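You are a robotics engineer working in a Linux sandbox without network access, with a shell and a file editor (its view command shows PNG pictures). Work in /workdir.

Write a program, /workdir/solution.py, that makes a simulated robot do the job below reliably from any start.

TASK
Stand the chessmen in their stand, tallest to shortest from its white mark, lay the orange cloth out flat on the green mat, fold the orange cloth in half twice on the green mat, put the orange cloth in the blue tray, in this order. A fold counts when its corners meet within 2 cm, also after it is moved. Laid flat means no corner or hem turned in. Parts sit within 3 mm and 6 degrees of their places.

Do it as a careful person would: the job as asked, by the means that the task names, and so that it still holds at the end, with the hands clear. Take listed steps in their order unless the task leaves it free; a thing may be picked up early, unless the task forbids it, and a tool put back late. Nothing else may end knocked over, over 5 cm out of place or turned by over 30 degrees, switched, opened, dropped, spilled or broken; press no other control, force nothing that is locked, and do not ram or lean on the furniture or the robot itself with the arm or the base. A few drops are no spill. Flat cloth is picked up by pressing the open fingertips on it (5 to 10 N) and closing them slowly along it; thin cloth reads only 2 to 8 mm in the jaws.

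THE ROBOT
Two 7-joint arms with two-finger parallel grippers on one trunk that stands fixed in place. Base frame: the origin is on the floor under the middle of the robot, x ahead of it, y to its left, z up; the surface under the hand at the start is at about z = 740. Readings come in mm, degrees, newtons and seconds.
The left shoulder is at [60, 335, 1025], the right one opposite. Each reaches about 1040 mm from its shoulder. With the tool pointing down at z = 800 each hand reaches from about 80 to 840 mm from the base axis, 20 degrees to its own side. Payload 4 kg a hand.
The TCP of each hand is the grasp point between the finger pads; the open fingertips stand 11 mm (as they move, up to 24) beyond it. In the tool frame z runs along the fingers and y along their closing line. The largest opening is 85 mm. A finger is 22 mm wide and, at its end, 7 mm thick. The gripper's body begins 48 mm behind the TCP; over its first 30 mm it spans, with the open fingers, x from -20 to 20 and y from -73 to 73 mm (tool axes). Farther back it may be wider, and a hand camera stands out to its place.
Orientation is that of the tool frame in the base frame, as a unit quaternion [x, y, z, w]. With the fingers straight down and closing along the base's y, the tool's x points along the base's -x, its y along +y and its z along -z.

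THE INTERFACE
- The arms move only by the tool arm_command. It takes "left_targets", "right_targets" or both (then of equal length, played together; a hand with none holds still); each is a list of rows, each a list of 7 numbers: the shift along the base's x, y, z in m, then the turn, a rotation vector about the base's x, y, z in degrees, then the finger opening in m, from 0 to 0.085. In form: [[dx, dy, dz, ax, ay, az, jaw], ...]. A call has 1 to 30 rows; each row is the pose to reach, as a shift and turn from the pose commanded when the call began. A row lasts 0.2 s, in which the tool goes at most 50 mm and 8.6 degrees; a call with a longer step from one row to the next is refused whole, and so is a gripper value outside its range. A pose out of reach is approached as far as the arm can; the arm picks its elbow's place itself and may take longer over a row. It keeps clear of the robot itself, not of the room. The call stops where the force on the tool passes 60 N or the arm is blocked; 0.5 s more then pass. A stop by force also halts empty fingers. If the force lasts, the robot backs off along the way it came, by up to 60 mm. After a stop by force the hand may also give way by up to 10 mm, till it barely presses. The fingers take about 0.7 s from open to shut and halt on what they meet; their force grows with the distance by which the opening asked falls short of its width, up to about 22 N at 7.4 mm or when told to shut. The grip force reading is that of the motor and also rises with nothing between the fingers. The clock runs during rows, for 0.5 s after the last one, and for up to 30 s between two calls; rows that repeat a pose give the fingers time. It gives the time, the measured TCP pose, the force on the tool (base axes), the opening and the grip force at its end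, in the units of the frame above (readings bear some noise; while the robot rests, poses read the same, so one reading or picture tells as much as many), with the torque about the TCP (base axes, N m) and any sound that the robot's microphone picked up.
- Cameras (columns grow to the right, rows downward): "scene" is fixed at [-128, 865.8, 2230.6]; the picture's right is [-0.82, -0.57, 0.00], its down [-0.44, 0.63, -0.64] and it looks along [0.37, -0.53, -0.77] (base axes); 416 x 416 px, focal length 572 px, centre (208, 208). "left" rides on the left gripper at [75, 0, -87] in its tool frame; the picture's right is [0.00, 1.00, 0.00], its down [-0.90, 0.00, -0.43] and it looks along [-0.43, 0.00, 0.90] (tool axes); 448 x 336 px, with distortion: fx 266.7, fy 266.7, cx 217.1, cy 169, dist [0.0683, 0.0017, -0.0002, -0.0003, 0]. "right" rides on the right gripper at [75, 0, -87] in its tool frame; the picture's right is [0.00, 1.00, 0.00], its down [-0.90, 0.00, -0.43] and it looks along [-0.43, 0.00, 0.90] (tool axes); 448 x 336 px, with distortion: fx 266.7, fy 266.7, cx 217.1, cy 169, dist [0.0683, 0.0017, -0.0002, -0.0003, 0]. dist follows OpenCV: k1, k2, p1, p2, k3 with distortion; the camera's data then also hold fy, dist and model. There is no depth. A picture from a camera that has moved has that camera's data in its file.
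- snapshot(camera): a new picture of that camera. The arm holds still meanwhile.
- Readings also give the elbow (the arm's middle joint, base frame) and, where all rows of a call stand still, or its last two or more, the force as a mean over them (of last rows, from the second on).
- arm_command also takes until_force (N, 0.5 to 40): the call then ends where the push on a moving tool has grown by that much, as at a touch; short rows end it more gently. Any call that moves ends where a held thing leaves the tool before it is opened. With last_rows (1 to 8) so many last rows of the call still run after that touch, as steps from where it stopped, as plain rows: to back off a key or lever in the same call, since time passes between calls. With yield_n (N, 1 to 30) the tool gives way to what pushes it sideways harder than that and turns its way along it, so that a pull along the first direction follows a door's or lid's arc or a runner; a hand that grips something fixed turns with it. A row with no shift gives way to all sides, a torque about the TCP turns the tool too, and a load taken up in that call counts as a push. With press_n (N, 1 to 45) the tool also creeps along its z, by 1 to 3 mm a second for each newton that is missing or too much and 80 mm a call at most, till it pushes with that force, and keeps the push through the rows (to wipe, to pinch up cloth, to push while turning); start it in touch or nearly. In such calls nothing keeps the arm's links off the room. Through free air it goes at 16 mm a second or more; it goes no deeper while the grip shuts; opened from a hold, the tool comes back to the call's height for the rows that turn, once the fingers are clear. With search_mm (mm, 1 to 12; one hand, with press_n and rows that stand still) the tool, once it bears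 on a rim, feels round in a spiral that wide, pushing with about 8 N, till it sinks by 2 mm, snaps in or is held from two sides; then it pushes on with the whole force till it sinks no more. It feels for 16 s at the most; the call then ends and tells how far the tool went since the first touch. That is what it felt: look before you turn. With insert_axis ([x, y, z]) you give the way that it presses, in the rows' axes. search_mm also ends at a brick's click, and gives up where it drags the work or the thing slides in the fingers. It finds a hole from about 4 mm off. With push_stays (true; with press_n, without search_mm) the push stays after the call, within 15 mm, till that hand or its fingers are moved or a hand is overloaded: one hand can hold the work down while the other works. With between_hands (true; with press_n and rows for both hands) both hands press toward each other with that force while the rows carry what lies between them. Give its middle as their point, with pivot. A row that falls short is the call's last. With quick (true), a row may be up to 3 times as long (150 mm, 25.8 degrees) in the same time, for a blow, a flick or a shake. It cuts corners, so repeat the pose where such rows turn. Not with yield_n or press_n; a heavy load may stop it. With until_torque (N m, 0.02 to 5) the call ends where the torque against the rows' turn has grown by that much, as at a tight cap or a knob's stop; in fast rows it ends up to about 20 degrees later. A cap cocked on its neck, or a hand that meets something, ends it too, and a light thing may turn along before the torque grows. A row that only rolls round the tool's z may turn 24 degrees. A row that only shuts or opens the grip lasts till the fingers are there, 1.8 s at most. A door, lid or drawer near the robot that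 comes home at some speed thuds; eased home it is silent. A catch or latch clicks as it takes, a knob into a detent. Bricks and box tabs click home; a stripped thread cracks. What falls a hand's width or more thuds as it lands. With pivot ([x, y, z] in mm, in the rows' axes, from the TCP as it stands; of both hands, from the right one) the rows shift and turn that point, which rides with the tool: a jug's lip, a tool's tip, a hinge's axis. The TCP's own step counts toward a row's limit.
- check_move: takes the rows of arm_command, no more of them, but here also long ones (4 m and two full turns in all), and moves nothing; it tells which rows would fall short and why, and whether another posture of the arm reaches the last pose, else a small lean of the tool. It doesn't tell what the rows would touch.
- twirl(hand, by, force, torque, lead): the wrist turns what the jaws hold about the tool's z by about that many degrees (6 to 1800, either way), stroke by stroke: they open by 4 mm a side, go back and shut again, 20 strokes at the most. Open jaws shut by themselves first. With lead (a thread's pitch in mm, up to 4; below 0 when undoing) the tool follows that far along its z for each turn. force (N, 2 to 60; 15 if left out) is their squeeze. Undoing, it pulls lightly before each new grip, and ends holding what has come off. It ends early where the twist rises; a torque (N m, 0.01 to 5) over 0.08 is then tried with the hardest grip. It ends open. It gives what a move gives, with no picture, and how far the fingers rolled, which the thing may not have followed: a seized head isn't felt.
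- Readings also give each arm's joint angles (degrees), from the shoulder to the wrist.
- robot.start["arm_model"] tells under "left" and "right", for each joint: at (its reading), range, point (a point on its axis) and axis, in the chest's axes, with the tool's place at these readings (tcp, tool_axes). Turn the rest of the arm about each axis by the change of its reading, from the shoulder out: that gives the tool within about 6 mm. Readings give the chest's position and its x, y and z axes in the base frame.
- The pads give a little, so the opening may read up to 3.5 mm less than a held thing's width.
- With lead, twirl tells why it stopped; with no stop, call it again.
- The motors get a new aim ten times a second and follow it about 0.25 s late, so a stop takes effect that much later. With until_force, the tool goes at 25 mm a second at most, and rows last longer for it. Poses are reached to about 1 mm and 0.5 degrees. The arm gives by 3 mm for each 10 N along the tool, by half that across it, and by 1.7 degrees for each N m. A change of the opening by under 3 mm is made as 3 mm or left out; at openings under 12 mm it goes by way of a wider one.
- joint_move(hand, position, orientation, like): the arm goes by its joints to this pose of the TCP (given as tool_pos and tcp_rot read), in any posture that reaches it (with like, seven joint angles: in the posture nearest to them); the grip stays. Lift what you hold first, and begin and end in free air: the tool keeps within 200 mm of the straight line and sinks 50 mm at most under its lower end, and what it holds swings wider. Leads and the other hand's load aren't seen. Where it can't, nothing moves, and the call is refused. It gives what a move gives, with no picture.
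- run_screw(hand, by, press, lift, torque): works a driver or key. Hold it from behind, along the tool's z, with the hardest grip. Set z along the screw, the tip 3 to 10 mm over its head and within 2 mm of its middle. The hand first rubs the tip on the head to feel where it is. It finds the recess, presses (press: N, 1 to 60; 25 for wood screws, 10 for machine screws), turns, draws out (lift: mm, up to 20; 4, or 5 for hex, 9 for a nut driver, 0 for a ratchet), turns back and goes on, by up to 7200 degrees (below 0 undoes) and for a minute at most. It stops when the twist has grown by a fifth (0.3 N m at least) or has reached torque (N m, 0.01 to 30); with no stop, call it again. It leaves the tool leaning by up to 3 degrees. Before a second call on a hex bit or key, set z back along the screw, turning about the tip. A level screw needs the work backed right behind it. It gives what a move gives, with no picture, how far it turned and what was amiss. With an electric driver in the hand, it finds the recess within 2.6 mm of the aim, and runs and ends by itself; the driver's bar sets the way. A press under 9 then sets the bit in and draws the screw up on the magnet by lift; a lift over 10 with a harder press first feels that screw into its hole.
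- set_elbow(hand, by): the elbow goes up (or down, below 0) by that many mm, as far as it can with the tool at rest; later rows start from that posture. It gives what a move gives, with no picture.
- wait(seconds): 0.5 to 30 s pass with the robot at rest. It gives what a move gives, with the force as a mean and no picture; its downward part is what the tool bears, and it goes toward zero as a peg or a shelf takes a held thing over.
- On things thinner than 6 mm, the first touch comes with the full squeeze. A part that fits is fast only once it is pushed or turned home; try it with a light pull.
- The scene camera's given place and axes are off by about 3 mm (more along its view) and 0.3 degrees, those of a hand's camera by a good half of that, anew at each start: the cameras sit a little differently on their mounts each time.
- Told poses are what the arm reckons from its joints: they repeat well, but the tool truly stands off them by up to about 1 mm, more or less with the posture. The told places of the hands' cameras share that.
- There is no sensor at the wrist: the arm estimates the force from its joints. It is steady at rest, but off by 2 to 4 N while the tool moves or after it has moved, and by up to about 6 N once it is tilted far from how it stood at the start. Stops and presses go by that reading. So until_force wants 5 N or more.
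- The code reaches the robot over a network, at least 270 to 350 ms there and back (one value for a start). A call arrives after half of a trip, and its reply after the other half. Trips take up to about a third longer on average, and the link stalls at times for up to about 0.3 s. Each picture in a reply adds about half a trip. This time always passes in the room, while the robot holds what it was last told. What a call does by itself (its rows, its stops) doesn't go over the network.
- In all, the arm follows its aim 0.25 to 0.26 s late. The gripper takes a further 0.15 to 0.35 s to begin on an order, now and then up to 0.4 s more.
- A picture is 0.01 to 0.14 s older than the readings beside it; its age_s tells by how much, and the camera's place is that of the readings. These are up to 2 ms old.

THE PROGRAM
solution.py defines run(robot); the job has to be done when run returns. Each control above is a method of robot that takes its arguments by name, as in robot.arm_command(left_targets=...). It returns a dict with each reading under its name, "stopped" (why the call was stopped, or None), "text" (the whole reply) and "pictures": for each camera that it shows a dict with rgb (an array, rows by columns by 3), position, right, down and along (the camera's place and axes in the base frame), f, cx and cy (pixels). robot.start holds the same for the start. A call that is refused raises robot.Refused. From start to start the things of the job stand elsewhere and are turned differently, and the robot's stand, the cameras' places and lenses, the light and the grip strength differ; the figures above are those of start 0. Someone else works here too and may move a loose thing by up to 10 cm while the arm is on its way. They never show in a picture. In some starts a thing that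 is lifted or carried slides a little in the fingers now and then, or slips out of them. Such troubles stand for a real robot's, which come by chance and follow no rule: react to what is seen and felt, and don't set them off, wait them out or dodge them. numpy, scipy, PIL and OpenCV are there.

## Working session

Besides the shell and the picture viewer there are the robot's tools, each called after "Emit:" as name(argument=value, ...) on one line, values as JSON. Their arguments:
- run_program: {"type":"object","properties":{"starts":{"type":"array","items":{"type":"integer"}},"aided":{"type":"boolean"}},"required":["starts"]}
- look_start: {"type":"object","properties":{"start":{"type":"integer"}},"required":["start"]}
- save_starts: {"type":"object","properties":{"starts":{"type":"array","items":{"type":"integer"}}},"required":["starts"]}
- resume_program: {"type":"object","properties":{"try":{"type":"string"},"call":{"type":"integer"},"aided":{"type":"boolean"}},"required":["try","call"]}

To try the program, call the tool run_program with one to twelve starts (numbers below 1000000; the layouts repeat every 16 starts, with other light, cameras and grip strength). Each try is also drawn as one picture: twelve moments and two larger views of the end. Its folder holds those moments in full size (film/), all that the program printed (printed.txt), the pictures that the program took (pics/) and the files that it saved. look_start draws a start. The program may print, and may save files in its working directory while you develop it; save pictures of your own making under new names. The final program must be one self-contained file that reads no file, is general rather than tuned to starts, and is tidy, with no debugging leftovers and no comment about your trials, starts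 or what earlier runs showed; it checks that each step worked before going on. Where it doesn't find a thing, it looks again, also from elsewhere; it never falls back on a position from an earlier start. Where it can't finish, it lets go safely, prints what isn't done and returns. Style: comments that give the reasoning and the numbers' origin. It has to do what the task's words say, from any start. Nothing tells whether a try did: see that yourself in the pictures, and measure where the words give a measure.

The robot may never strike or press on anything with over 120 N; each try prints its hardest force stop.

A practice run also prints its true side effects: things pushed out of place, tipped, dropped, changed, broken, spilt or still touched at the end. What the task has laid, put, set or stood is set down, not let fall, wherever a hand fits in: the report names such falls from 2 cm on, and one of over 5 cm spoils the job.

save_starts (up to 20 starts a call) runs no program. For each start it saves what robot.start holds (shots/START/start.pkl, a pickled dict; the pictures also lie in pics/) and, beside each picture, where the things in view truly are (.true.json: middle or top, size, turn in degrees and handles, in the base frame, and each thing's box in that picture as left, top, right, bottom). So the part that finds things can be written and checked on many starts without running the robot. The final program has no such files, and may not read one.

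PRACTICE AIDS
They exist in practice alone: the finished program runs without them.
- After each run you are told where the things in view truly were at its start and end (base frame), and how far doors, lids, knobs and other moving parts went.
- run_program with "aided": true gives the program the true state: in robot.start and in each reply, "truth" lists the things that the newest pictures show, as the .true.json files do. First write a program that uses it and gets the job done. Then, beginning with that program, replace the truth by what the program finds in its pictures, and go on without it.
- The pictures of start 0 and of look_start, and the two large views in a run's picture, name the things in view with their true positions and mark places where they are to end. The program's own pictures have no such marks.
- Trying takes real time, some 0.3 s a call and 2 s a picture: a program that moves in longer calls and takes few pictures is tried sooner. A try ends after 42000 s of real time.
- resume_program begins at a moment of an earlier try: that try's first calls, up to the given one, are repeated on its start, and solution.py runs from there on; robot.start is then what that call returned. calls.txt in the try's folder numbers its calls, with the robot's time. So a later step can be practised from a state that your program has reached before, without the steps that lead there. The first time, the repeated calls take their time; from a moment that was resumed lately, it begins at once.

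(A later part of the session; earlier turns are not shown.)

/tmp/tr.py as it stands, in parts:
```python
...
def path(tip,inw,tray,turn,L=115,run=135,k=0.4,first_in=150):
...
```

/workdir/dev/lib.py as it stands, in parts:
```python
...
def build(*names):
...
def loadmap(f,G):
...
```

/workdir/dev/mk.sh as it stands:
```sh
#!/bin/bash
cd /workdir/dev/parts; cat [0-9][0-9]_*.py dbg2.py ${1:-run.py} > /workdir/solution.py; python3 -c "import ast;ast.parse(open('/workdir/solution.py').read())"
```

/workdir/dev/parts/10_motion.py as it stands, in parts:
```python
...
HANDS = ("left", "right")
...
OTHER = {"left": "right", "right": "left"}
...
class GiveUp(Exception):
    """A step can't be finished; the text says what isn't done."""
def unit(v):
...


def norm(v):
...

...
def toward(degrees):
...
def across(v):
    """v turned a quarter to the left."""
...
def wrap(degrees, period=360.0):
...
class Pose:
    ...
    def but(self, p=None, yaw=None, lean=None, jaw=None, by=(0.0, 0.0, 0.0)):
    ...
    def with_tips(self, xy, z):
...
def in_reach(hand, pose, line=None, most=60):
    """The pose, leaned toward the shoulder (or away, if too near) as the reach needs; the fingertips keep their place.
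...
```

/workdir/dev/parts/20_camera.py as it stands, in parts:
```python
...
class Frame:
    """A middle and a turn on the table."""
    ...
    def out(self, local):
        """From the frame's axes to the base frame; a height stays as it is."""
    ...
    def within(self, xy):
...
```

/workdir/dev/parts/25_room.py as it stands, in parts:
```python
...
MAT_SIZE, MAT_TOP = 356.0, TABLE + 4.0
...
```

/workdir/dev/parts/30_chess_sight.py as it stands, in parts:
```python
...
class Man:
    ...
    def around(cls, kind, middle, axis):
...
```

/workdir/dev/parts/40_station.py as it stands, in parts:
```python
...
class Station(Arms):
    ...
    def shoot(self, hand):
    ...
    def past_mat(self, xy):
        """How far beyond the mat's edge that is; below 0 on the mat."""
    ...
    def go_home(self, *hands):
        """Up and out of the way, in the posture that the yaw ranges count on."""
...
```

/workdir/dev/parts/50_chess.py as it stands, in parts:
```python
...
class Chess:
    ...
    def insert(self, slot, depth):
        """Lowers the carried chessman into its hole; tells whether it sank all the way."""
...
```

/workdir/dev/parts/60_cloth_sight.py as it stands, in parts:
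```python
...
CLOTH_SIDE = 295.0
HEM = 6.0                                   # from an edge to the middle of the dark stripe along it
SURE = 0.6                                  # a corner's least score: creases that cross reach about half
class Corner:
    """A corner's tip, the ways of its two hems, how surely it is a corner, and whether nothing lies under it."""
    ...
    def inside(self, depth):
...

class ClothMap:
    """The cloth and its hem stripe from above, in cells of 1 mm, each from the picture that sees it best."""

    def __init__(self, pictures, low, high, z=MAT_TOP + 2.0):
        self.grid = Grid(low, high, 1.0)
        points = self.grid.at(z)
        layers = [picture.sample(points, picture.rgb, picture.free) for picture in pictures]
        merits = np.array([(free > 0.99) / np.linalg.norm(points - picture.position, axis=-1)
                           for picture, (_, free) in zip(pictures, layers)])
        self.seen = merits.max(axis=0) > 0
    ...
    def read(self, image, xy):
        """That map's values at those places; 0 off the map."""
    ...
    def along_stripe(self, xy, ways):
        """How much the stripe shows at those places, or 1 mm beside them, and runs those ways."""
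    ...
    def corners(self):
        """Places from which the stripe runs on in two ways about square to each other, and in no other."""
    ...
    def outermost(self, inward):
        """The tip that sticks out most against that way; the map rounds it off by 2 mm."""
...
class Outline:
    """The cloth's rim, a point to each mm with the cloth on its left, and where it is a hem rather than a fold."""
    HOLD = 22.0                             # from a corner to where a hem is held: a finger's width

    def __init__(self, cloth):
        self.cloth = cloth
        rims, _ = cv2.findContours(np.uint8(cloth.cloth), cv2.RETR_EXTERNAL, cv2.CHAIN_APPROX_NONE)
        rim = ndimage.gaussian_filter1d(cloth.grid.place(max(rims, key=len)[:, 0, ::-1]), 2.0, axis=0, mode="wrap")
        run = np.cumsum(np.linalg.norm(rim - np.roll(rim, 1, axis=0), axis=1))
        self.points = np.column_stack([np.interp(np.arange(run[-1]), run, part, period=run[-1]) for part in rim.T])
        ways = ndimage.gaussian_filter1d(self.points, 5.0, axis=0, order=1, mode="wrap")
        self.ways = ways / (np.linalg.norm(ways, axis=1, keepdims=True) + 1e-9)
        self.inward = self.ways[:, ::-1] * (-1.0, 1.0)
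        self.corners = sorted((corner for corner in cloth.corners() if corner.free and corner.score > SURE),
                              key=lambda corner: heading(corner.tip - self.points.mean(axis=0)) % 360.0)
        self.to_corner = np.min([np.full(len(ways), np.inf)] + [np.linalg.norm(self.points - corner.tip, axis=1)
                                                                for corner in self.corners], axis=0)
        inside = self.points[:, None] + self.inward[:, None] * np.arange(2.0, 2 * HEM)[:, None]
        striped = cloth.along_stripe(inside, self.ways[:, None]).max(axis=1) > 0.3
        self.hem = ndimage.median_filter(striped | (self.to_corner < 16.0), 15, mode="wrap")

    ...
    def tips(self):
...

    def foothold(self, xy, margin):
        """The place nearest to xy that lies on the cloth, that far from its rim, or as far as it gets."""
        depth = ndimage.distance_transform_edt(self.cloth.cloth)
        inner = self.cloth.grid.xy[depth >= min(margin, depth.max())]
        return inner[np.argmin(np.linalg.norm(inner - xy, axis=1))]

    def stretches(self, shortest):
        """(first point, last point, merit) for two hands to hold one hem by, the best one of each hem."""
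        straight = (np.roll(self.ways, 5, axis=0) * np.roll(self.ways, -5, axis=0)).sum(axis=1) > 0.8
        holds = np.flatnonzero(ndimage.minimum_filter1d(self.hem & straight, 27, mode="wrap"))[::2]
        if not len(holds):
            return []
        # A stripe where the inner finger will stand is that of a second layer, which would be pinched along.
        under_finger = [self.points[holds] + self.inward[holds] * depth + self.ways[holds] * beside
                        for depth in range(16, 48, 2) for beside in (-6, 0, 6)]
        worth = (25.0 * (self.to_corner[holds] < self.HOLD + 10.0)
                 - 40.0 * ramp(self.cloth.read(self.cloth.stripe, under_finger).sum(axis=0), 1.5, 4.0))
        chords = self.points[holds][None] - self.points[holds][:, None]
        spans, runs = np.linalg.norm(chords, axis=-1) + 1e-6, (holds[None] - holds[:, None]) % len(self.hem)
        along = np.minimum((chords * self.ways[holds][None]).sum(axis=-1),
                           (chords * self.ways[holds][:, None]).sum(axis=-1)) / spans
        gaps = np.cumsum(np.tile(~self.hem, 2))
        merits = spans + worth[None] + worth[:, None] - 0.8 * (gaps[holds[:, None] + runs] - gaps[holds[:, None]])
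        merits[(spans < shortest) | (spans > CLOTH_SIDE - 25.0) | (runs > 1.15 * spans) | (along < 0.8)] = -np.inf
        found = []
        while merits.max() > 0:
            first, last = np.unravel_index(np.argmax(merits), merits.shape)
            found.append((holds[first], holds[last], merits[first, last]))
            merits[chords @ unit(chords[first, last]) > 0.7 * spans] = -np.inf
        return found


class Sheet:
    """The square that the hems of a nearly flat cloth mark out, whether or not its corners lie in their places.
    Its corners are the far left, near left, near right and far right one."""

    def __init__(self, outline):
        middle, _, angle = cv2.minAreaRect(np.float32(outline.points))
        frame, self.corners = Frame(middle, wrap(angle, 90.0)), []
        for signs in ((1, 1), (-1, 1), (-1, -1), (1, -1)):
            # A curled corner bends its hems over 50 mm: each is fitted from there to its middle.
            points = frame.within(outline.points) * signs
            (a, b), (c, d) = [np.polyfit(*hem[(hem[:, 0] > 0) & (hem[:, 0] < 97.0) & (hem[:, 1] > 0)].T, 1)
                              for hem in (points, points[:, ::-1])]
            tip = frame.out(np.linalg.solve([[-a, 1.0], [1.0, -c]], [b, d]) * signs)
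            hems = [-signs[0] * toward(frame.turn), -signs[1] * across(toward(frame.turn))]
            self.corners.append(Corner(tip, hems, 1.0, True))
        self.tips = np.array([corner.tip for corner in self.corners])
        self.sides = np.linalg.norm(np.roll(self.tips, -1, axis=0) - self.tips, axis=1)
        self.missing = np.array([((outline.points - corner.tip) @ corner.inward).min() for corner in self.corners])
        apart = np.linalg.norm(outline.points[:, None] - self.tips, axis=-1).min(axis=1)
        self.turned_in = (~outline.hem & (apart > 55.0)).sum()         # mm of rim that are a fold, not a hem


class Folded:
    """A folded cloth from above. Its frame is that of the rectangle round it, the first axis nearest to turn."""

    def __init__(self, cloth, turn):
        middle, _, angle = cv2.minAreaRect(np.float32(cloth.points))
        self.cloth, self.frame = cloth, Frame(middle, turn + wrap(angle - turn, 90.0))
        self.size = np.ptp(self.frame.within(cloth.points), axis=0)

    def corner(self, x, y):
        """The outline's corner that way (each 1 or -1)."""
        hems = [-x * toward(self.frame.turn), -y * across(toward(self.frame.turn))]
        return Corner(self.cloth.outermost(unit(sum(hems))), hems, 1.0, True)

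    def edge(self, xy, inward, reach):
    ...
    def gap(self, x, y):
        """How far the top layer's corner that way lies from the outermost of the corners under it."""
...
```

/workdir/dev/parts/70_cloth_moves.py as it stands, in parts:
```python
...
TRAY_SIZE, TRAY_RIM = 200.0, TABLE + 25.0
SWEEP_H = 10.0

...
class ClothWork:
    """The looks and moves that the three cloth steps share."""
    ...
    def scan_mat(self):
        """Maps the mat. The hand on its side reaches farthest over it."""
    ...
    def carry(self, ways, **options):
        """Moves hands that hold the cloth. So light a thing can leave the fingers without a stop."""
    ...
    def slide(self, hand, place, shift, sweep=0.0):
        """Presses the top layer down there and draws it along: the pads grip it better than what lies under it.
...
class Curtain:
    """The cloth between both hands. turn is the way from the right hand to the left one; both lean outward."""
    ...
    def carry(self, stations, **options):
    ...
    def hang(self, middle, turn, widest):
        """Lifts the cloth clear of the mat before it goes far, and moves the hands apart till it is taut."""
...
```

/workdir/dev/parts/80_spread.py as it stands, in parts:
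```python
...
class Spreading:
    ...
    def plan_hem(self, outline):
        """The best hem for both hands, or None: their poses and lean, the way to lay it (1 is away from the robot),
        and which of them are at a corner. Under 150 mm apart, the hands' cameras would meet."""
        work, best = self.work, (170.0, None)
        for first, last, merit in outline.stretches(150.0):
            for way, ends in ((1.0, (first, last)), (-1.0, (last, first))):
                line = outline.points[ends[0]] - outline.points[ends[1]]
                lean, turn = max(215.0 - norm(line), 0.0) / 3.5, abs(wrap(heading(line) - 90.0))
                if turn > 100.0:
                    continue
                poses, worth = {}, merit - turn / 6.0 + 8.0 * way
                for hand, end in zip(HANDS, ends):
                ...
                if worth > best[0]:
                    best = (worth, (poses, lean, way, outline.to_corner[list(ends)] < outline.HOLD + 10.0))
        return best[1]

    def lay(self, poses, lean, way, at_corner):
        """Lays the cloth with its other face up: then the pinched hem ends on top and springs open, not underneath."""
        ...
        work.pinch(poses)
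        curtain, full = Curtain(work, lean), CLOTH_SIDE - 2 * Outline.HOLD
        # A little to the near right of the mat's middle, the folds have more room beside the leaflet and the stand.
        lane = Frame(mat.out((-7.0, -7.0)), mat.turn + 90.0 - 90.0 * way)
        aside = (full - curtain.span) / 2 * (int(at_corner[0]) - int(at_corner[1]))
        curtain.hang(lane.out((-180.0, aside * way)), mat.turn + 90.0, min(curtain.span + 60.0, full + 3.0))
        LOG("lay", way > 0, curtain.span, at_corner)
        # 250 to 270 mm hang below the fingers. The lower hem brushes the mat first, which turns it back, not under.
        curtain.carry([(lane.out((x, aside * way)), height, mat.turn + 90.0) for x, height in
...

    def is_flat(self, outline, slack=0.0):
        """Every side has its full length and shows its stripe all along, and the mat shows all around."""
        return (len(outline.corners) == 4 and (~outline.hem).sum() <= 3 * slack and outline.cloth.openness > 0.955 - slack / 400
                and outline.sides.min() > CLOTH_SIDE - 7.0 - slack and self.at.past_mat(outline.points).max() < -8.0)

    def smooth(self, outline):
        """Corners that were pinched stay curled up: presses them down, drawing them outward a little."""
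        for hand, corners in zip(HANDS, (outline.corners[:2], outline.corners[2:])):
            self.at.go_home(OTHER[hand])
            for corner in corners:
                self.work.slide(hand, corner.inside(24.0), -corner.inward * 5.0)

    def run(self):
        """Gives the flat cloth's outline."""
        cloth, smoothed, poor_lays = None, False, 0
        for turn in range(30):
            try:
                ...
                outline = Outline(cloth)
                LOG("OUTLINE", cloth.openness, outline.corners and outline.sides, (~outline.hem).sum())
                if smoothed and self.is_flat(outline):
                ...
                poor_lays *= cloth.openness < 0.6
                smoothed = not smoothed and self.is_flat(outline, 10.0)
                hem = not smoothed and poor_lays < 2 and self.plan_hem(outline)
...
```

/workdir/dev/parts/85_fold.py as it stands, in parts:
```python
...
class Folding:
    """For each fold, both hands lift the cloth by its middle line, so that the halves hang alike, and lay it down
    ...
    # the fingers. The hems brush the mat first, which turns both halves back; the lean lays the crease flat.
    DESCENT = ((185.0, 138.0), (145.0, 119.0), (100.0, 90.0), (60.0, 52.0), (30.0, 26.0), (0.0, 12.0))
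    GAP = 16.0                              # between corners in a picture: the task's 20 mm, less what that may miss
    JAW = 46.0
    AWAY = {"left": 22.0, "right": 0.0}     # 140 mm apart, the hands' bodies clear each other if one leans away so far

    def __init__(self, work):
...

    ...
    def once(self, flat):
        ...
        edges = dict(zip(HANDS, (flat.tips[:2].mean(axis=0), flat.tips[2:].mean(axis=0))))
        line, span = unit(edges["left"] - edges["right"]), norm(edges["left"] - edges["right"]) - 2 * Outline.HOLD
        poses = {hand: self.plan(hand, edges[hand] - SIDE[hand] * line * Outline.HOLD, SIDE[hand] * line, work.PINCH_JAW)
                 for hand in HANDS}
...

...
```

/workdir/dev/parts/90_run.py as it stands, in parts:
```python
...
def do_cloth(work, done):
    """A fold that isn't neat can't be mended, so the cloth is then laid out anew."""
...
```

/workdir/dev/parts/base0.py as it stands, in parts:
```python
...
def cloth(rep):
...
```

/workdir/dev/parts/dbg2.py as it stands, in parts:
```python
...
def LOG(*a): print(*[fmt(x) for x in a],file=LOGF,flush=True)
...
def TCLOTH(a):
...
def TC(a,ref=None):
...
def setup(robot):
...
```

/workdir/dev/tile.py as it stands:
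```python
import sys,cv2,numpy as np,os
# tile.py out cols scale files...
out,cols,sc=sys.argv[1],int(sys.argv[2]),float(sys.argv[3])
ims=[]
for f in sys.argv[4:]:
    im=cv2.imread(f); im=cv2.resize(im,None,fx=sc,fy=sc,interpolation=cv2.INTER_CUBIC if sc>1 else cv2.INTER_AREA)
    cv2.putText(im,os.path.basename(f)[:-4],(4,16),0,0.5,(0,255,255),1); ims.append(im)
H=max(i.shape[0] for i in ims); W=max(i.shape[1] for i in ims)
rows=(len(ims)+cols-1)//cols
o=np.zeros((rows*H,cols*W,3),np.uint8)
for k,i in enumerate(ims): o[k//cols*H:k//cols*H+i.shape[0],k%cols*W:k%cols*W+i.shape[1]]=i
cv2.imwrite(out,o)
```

```bash
cd /workdir; d=$(ls -d runs/* | tail -1); echo $d; grep -h "RESULT\|LOOK\|MISSED\|^slide" $d/log.txt | cut -c1-230; python3 dev/tile.py dev/v.png 5 0.9 $d/map_*_scan.jpg
```

```text
runs/123_start121
RESULT start [12.8 4.2 11.6 4.9] [291.5 292. 285.8 289.1] 0 [[[658 -89 754] [375 -69 756] [368 209 745] [638 176 771]] top 771.00]
slide left [638.4 180.9] [3.6 3.5] 0.00
RESULT 0 [[657 -89 755] [375 -69 756] [371 211 745] [658 193 768]]
slide right [390. -67.5] [-3.6 -3.5] 0.00
RESULT 2 [[656 -90 754] [370 -74 756] [371 211 745] [658 192 768]]
RESULT [11.00 24.00] [5.7 2.5 11. 3.3] [296.6 294.7 289.9 295.2] 0 [[[656 -90 754] [370 -74 756] [371 211 745] [658 192 768]] top 768.00]
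slide left [652.8 192.9] [3.6 3.5] 0.00
RESULT 0 [[666 -81 754] [381 -63 756] [384 223 745] [672 204 767]]
slide right [378.3 -75.1] [-3.6 -3.5] 0.00
RESULT 2 [[666 -81 754] [376 -66 753] [384 223 745] [672 204 767]]
RESULT [7.00 16.00] [1.7 2.6 7.3 2.6] [296.3 294.4 288.4 294.7] 0 [[[666 -81 754] [376 -66 753] [384 223 745] [672 204 767]] top 767.00]
```

View /workdir/dev/v.png

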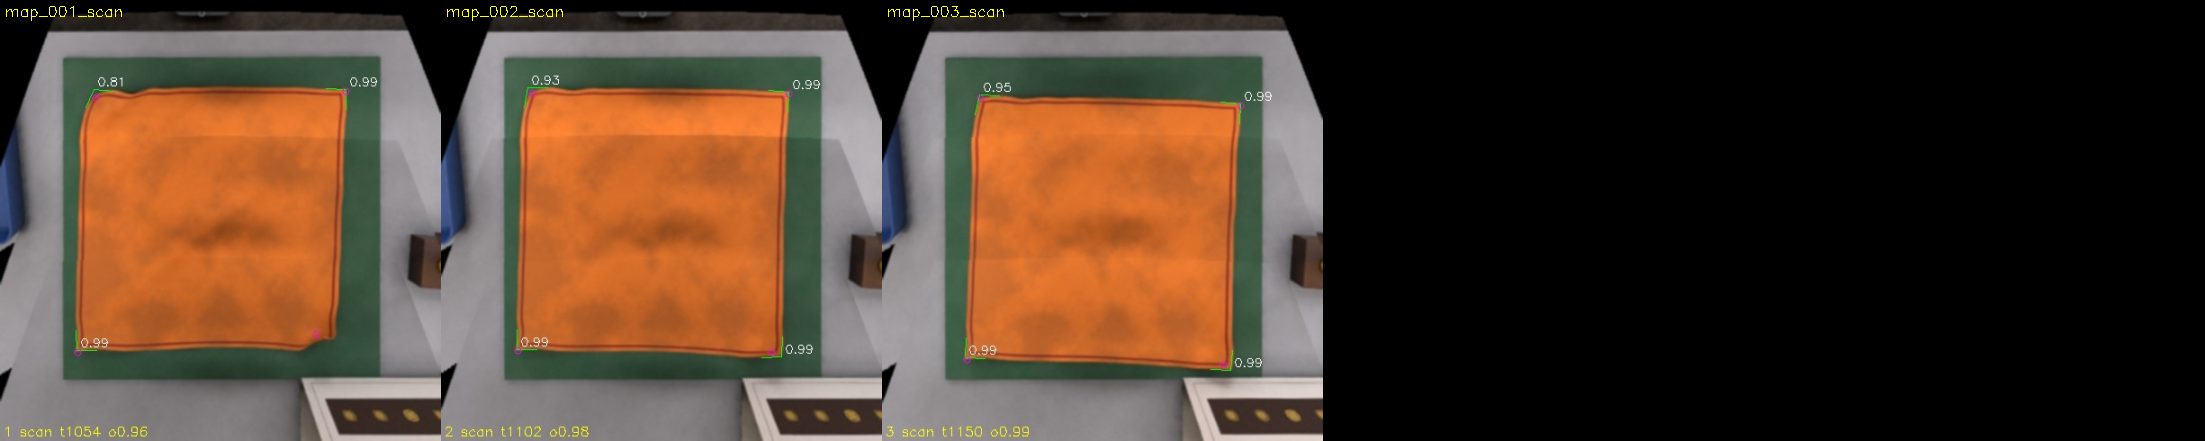

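```bash
cd /workdir && sed -i 's/^SWEEP_H = 10.0/SWEEP_H = 11.0/' dev/parts/70_cloth_moves.py && cat > dev/parts/e18.py <<'EOF'
OLD=((185.0, 138.0), (145.0, 119.0), (100.0, 90.0), (60.0, 52.0), (30.0, 26.0), (0.0, 12.0))
NEW=((215.0, 136.0), (170.0, 119.0), (105.0, 92.0), (62.0, 54.0), (30.0, 26.0), (0.0, 12.0))
LONG=((235.0, 132.0), (165.0, 112.0), (100.0, 88.0), (62.0, 54.0), (30.0, 26.0), (0.0, 12.0))
def run(robot):
    at,w=setup(robot); f=Folding(w)
    sh=Sheet(Outline(w.scan_mat()))
    for hand,k in (('left',0),('right',2)):
        at.go_home(OTHER[hand]); c=sh.corners[k]
        w.slide(hand,c.inside(22.0),-c.inward*5,55.0)
    sh=Sheet(Outline(w.scan_mat())); LOG('RESULT',sh.missing,TC(at)[:3])
    def drape(self, poses, ends, way, leans):
        work = self.work
        for name in ORDER:
            held = {hand: self.at.pose(hand) for hand in HANDS}
            work.carry({hand: [in_reach(hand, pose.but(lean=(0,0)).with_tips(pose.tips[:2]-way*b, MAT_TOP + height)) for height,b in ((70.0,30), (160.0,80))]
                    for hand, pose in held.items()}, step=25.0, rest=1)
            ways = {hand: [in_reach(hand, pose.but(lean=pose.lean + way * lean, jaw=0.0)
                                .with_tips(ends[hand] - way * back, MAT_TOP + height))
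                       for (back, height), lean in zip(globals()[name], leans)] for hand, pose in poses.items()}
            work.carry({hand: way[:1] for hand, way in ways.items()}, step=20.0, rest=3)
            work.carry({hand: way[1:] for hand, way in ways.items()}, step=20.0, rest=1)
            at.shoot('scene'); T=np.array(TCLOTH(at)['own_corners']); T=T[np.argsort(T[:,1])]
            LOG('RESULT',name,[(a[np.argmax(a[:,2])]-[*a[np.argmin(a[:,2]),:2],745]).round().astype(int) for a in (T[:2],T[2:])],T.round().astype(int))
        raise GiveUp('x')
    Folding.drape=drape
    try: f.once(sh)
    except GiveUp: pass
ORDER=['NEW','LONG','NEW','OLD','LONG','NEW','OLD']
EOF
bash dev/mk.sh e18.py
```

```text
(no output)
```

Emit:
resume_program(try="116_start121", call=462, aided=true)

```text
start 121: the program ran to its end; ended at 1203 s after 71 calls; force stops 0; side effects: polishing cloth is still touched; picture: runs/124_start121/film.png
truly, at the start (base frame, mm): walnut display stand middle [566.0, 415.0, 750.0], turned -94.0 degrees; brass king middle [338.0, 311.0, 780.0], turned -101.0 degrees; brass queen middle [385.0, 500.0, 775.0], turned 99.0 degrees; brass bishop middle [388.0, 269.0, 770.0], turned -130.0 degrees; brass rook middle [436.0, 280.0, 765.0], turned 137.0 degrees; brass pawn middle [430.0, 342.0, 761.0], turned -76.0 degrees; brass pawn middle [488.0, 267.0, 761.0], turned -26.0 degrees; orange cloth middle [706.0, -273.0, 758.0], its own corners [[673.0, -188.0, 741.0], [610.0, -253.0, 754.0], [790.0, -327.0, 741.0], [776.0, -209.0, 745.0]], 29% lying open; green mat top [512.0, 70.0, 744.0], turned 90.0 degrees; blue tray top [437.0, -259.0, 744.0], turned 95.0 degrees; blue tray middle [437.0, -259.0, 752.0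], turned -85.0 degrees; chessmen leaflet middle [786.0, 370.0, 873.0], turned -90.0 degrees
truly, at the end (base frame, mm): walnut display stand middle [566.0, 415.0, 750.0], turned -94.0 degrees; brass king middle [573.0, 520.0, 792.0], turned -96.0 degrees; brass queen middle [570.0, 478.0, 787.0], turned 108.0 degrees; brass bishop middle [568.0, 436.0, 782.0], turned -113.0 degrees; brass rook middle [565.0, 394.0, 777.0], turned 153.0 degrees; brass pawn middle [562.0, 352.0, 773.0], turned -64.0 degrees; brass pawn middle [559.0, 310.0, 773.0], turned -19.0 degrees; orange cloth middle [482.0, 67.0, 751.0], its own corners [[406.0, -84.0, 748.0], [413.0, -49.0, 758.0], [459.0, 230.0, 745.0], [432.0, 188.0, 745.0]], 49% lying open; green mat top [512.0, 70.0, 744.0], turned 90.0 degrees; blue tray top [437.0, -259.0, 744.0], turned 95.0 degrees; blue tray middle [437.0, -259.0, 752.0], turned -85.0 degrees; chessmen leaflet middle [786.0, 370.0, 873.0], turned -90.0 degrees
```

```bash
cd /workdir; d=$(ls -d runs/* | tail -1); echo $d; grep -h "RESULT\|LOOK\|MISSED\|^slide" $d/log.txt | cut -c1-230; tail -3 $d/printed.txt
```

```text
runs/124_start121
slide left [639.9 182.2] [3.5 3.5] 0.00
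slide right [389.2 -68.6] [-3.5 -3.5] 0.00
RESULT [4.5 3.2 9.8 3.1] [[[656 -90 755] [370 -74 755] [372 211 745] [659 192 768]] top 768.00]
RESULT NEW [[8 34 13] [0 0 0]] [[405 -84 748] [413 -50 758] [433 188 745] [463 228 745]]
RESULT LONG [[8 34 13] [0 0 0]] [[405 -84 748] [413 -50 758] [431 188 745] [461 229 745]]
RESULT NEW [[8 35 13] [0 0 0]] [[405 -84 748] [413 -49 758] [431 188 745] [461 229 745]]
RESULT OLD [[8 34 13] [0 0 0]] [[405 -84 748] [413 -50 758] [432 189 745] [460 229 745]]
RESULT LONG [[8 35 13] [0 0 0]] [[405 -84 748] [413 -49 758] [432 189 745] [461 229 745]]
RESULT NEW [[7 35 13] [0 0 0]] [[405 -84 748] [412 -49 758] [432 188 745] [462 230 745]]
RESULT OLD [[7 35 13] [0 0 0]] [[406 -84 748] [413 -49 758] [432 188 745] [459 230 745]]
```

```bash
cd /workdir && python3 - <<'EOF'
p='dev/parts/60_cloth_sight.py'; s=open(p).read()
a=s.index('class Sheet:'); b=s.index('class Folded:')
s=s[:a]+s[b:]
s=s.replace('''    HOLD = 22.0                             # from a corner to where a hem is held: a finger's width
''','''    HOLD = 48.0                             # from a corner to where a hem is held: a pinch nearer to it curls it up
''')
a=s.index("        self.corners = sorted((corner for corner in cloth.corners() if corner.free"); b=s.index("    def foothold")
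s=s[:a]+'''        self.is_square = cloth.openness > 0.88
        self.corners = self.square() if self.is_square else [corner for corner in cloth.corners()
                                                             if corner.free and corner.score > SURE]
        self.tips = np.reshape([corner.tip for corner in self.corners], (-1, 2))
        self.to_corner = np.linalg.norm(self.points[:, None] - self.tips, axis=-1).min(axis=1, initial=np.inf)
        inside = self.points[:, None] + self.inward[:, None] * np.arange(2.0, 2 * HEM)[:, None]
        striped = cloth.along_stripe(inside, self.ways[:, None]).max(axis=1) > 0.3
        self.hem = ndimage.median_filter(striped | (self.to_corner < 16.0), 15, mode="wrap")

    def square(self):
        """Where the hems of a nearly flat cloth would meet: far left, near left, near right and far right.
        A curled corner bends its hems over 50 mm, so each is fitted from there to its middle."""
        middle, _, angle = cv2.minAreaRect(np.float32(self.points))
        frame, corners = Frame(middle, wrap(angle, 90.0)), []
        for signs in ((1, 1), (-1, 1), (-1, -1), (1, -1)):
            points = frame.within(self.points) * signs
            (a, b), (c, d) = [np.polyfit(*hem[(hem > 0).all(axis=1) & (hem[:, 0] < CLOTH_SIDE / 2 - 50.0)].T, 1)
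                              for hem in (points, points[:, ::-1])]
            corners.append(frame_corner(frame, signs, frame.out(np.linalg.solve([[-a, 1], [1, -c]], [b, d]) * signs)))
        return corners

    @property
    def sides(self):
        return np.linalg.norm(np.roll(self.tips, -1, axis=0) - self.tips, axis=1)

    @property
    def missing(self):
        """How far each corner falls short of its tip."""
        return np.array([((self.points - corner.tip) @ corner.inward).min() for corner in self.corners])

'''+s[b:]
s=s.replace('''class ClothMap:
''','''def frame_corner(frame, signs, tip):
    """The corner of a rectangle in that frame, toward those ends of its axes (each 1 or -1)."""
    return Corner(tip, [-signs[0] * toward(frame.turn), -signs[1] * across(toward(frame.turn))], 1.0, True)


class ClothMap:
''')
s=s.replace('''        hems = [-x * toward(self.frame.turn), -y * across(toward(self.frame.turn))]
        return Corner(self.cloth.outermost(unit(sum(hems))), hems, 1.0, True)
''','''        return frame_corner(self.frame, (x, y), self.cloth.outermost(unit(self.frame.middle - self.frame.out((x, y)))))
''')
s=s.replace('''        worth = (25.0 * (self.to_corner[holds] < self.HOLD + 10.0)
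                 - 40.0''','''        worth = (50.0 * (self.to_corner[holds] < self.HOLD + 4.0) - 2.0 * np.maximum(self.HOLD - self.to_corner[holds], 0.0)
                 - 40.0''')
open(p,'w').write(s)

p='dev/parts/80_spread.py'; s=open(p).read()
s=s.replace('''        and which of them are at a corner. Under''','''        and how far each is from a corner. Under''')
s=s.replace("outline.to_corner[list(ends)] < outline.HOLD + 10.0))","outline.to_corner[list(ends)]))")
s=s.replace("def lay(self, poses, lean, way, at_corner):","def lay(self, poses, lean, way, to_corner):")
s=s.replace('''        curtain, full = Curtain(work, lean), CLOTH_SIDE - 2 * Outline.HOLD
''','''        curtain, known = Curtain(work, lean), to_corner < Outline.HOLD + 30.0
''')
s=s.replace('''        aside = (full - curtain.span) / 2 * (int(at_corner[0]) - int(at_corner[1]))
        curtain.hang(lane.out((-180.0, aside * way)), mat.turn + 90.0, min(curtain.span + 60.0, full + 3.0))
        LOG("lay", way > 0, curtain.span, at_corner)
''','''        widest = min(curtain.span + 60.0, CLOTH_SIDE + 3.0 - np.where(known, to_corner, 22.0).sum())
        aside = ((CLOTH_SIDE - curtain.span) / 2 - to_corner[known]) @ np.array([1, -1])[known] / max(known.sum(), 1)
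        curtain.hang(lane.out((-180.0, aside * way)), mat.turn + 90.0, widest)
        LOG("lay", way > 0, curtain.span, to_corner, aside)
''')
a=s.index("    def is_flat"); b=s.index("    def run(self)")
s=s[:a]+'''    def is_flat(self, outline, slack=0.0):
        """Every side has its length and shows its stripe all along, and the mat shows all around. A corner that is
        turned in falls short by 17 mm or more. With a slack of 1, smoothing can make up the rest."""
        return (outline.is_square and outline.cloth.openness > 0.955 - 0.035 * slack
                and outline.sides.min() > CLOTH_SIDE - 12.0 - 25.0 * slack
                and (~outline.hem & (outline.to_corner > 55.0)).sum() <= 25 * slack
                and outline.missing.max() < 12.0 + 20.0 * slack and self.at.past_mat(outline.points).max() < -2.0)

    def smooth(self, outline):
        """Corners that were pinched stay curled: strokes them down, and draws them out to the full diagonal."""
        for index, (hand, corner) in enumerate(zip(("left", "left", "right", "right"), outline.corners)):
            short = CLOTH_SIDE * math.sqrt(2) - norm(corner.tip - outline.tips[index - 2])
            self.at.go_home(OTHER[hand])
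            self.work.slide(hand, corner.inside(22.0), -corner.inward * np.clip(2.0 + short / 2, 3.0, 16.0), 55.0)

'''+s[b:]
s=s.replace('''LOG("OUTLINE", cloth.openness, outline.corners and outline.sides, (~outline.hem).sum())''','''LOG("OUTLINE", cloth.openness, outline.is_square and (outline.sides, outline.missing, (~outline.hem & (outline.to_corner > 55.0)).sum(), self.at.past_mat(outline.points).max()))''')
s=s.replace("self.is_flat(outline, 10.0)","self.is_flat(outline, 1.0)")
open(p,'w').write(s)
p='dev/parts/85_fold.py'; s=open(p).read()
s=s.replace("- 2 * Outline.HOLD","- 2 * self.HOLD").replace("line * Outline.HOLD","line * self.HOLD")
s=s.replace("    JAW = 46.0\n","    JAW = 46.0\n    HOLD = 22.0                             # from a hem to the pinch: a finger's width\n")
s=s.replace("DESCENT = ((185.0, 138.0), (145.0, 119.0), (100.0, 90.0), (60.0, 52.0), (30.0, 26.0), (0.0, 12.0))","DESCENT = ((210.0, 137.0), (165.0, 119.0), (105.0, 92.0), (61.0, 53.0), (30.0, 26.0), (0.0, 12.0))")
open(p,'w').write(s)
EOF
cat > dev/parts/r5.py <<'EOF'
LIMIT=1300
_scan=ClothWork.scan
def _s(self,*a):
    if self.at.read['clock']>LIMIT: raise GiveUp('time')
    return _scan(self,*a)
ClothWork.scan=_s
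def run(robot):
    at,w=setup(robot)
    try: do_cloth(w,set()); print('DONE')
    except GiveUp as e: print(e)
    at.go_home(*HANDS)
EOF
bash dev/mk.sh r5.py; python3 dev/undef.py
cat > dev/t1.py <<'EOF'
import sys; sys.path.insert(0,'/workdir/dev')
from lib import *
G=build()
for f in ['116_start121/map_015','116_start121/map_016','116_start121/map_017','116_start121/map_019','116_start118/map_004','116_start118/map_005','116_start113/map_030']:
    cm,D=loadmap('runs/'+f+'_scan.pkl',G); o=G['Outline'](cm)
    print(f,'%.2f'%cm.openness,o.is_square and (o.sides,o.missing),[(o.to_corner[[a,b]],round(np.linalg.norm(o.points[a]-o.points[b])),round(m)) for a,b,m in o.stretches(150.0)])
cm,D=loadmap('runs/116_start118/map_007_scan.pkl',G); h=G['Folded'](cm,0.0); c=h.corner(-1,1); print(c.tip,c.inward,c.hems,h.gap(-1,1))
EOF
python3 dev/t1.py
```

```text
116_start121/map_015 0.68 False [(array([48.9, 48.3]), 201, 301), (array([ 48.8, 210.6]), 162, 212)]
116_start121/map_016 0.92 (array([282.9, 278.2, 257.4, 291.3]), array([ 1.1,  6.3,  2.7, -4. ])) [(array([48.4, 47.6]), 187, 286), (array([47.2, 47.7]), 183, 281), (array([36.4, 48.3]), 208, 264), (array([47.2, 48.8]), 161, 260)]
116_start121/map_017 0.96 (array([287.4, 290.7, 287.6, 287.9]), array([26.5,  0.1,  6.5,  0.7])) [(array([47.6, 47.6]), 196, 294), (array([47.1, 48.9]), 192, 290), (array([50.5, 47.6]), 189, 289), (array([48.9, 34. ]), 212, 271)]
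116_start121/map_019 0.89 (array([264.1, 292. , 275.1, 284.9]), array([26.4,  0.8,  4.2,  0.7])) [(array([48. , 47.6]), 180, 279), (array([50. , 48.7]), 165, 265), (array([47. , 66.5]), 171, 220)]
116_start118/map_004 0.54 False [(array([ 48.5, 221.6]), 175, 225), (array([259.9, 355.4]), 159, 156)]
116_start118/map_005 0.96 (array([295.8, 282.1, 293.9, 289.8]), array([3.5, 0.5, 2.8, 7.6])) [(array([47.3, 49. ]), 200, 298), (array([48.9, 47.8]), 197, 297), (array([47.9, 48.9]), 193, 293), (array([48. , 48.2]), 186, 286)]
116_start113/map_030 0.94 (array([290.2, 292.9, 264. , 297.4]), array([ 6.2,  0.5, 18.7,  2.3])) [(array([48.1, 48.7]), 193, 293), (array([48.3, 31.6]), 213, 269), (array([50.4, 48.1]), 166, 266), (array([75.2, 48.9]), 174, 224)]
[500.1 108.5] [ 0.7 -0.7] [array([1., 0.]), array([ 0., -1.])] 1.095780253783547
```

```bash
cd /workdir; ls runs | tail -2; tail -12 solution.py
```

```text
123_start121
124_start121
def CALLS(at): return round(at.read['clock'])
LIMIT=1300
_scan=ClothWork.scan
def _s(self,*a):
    if self.at.read['clock']>LIMIT: raise GiveUp('time')
    return _scan(self,*a)
ClothWork.scan=_s
def run(robot):
    at,w=setup(robot)
    try: do_cloth(w,set()); print('DONE')
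    except GiveUp as e: print(e)
    at.go_home(*HANDS)
```

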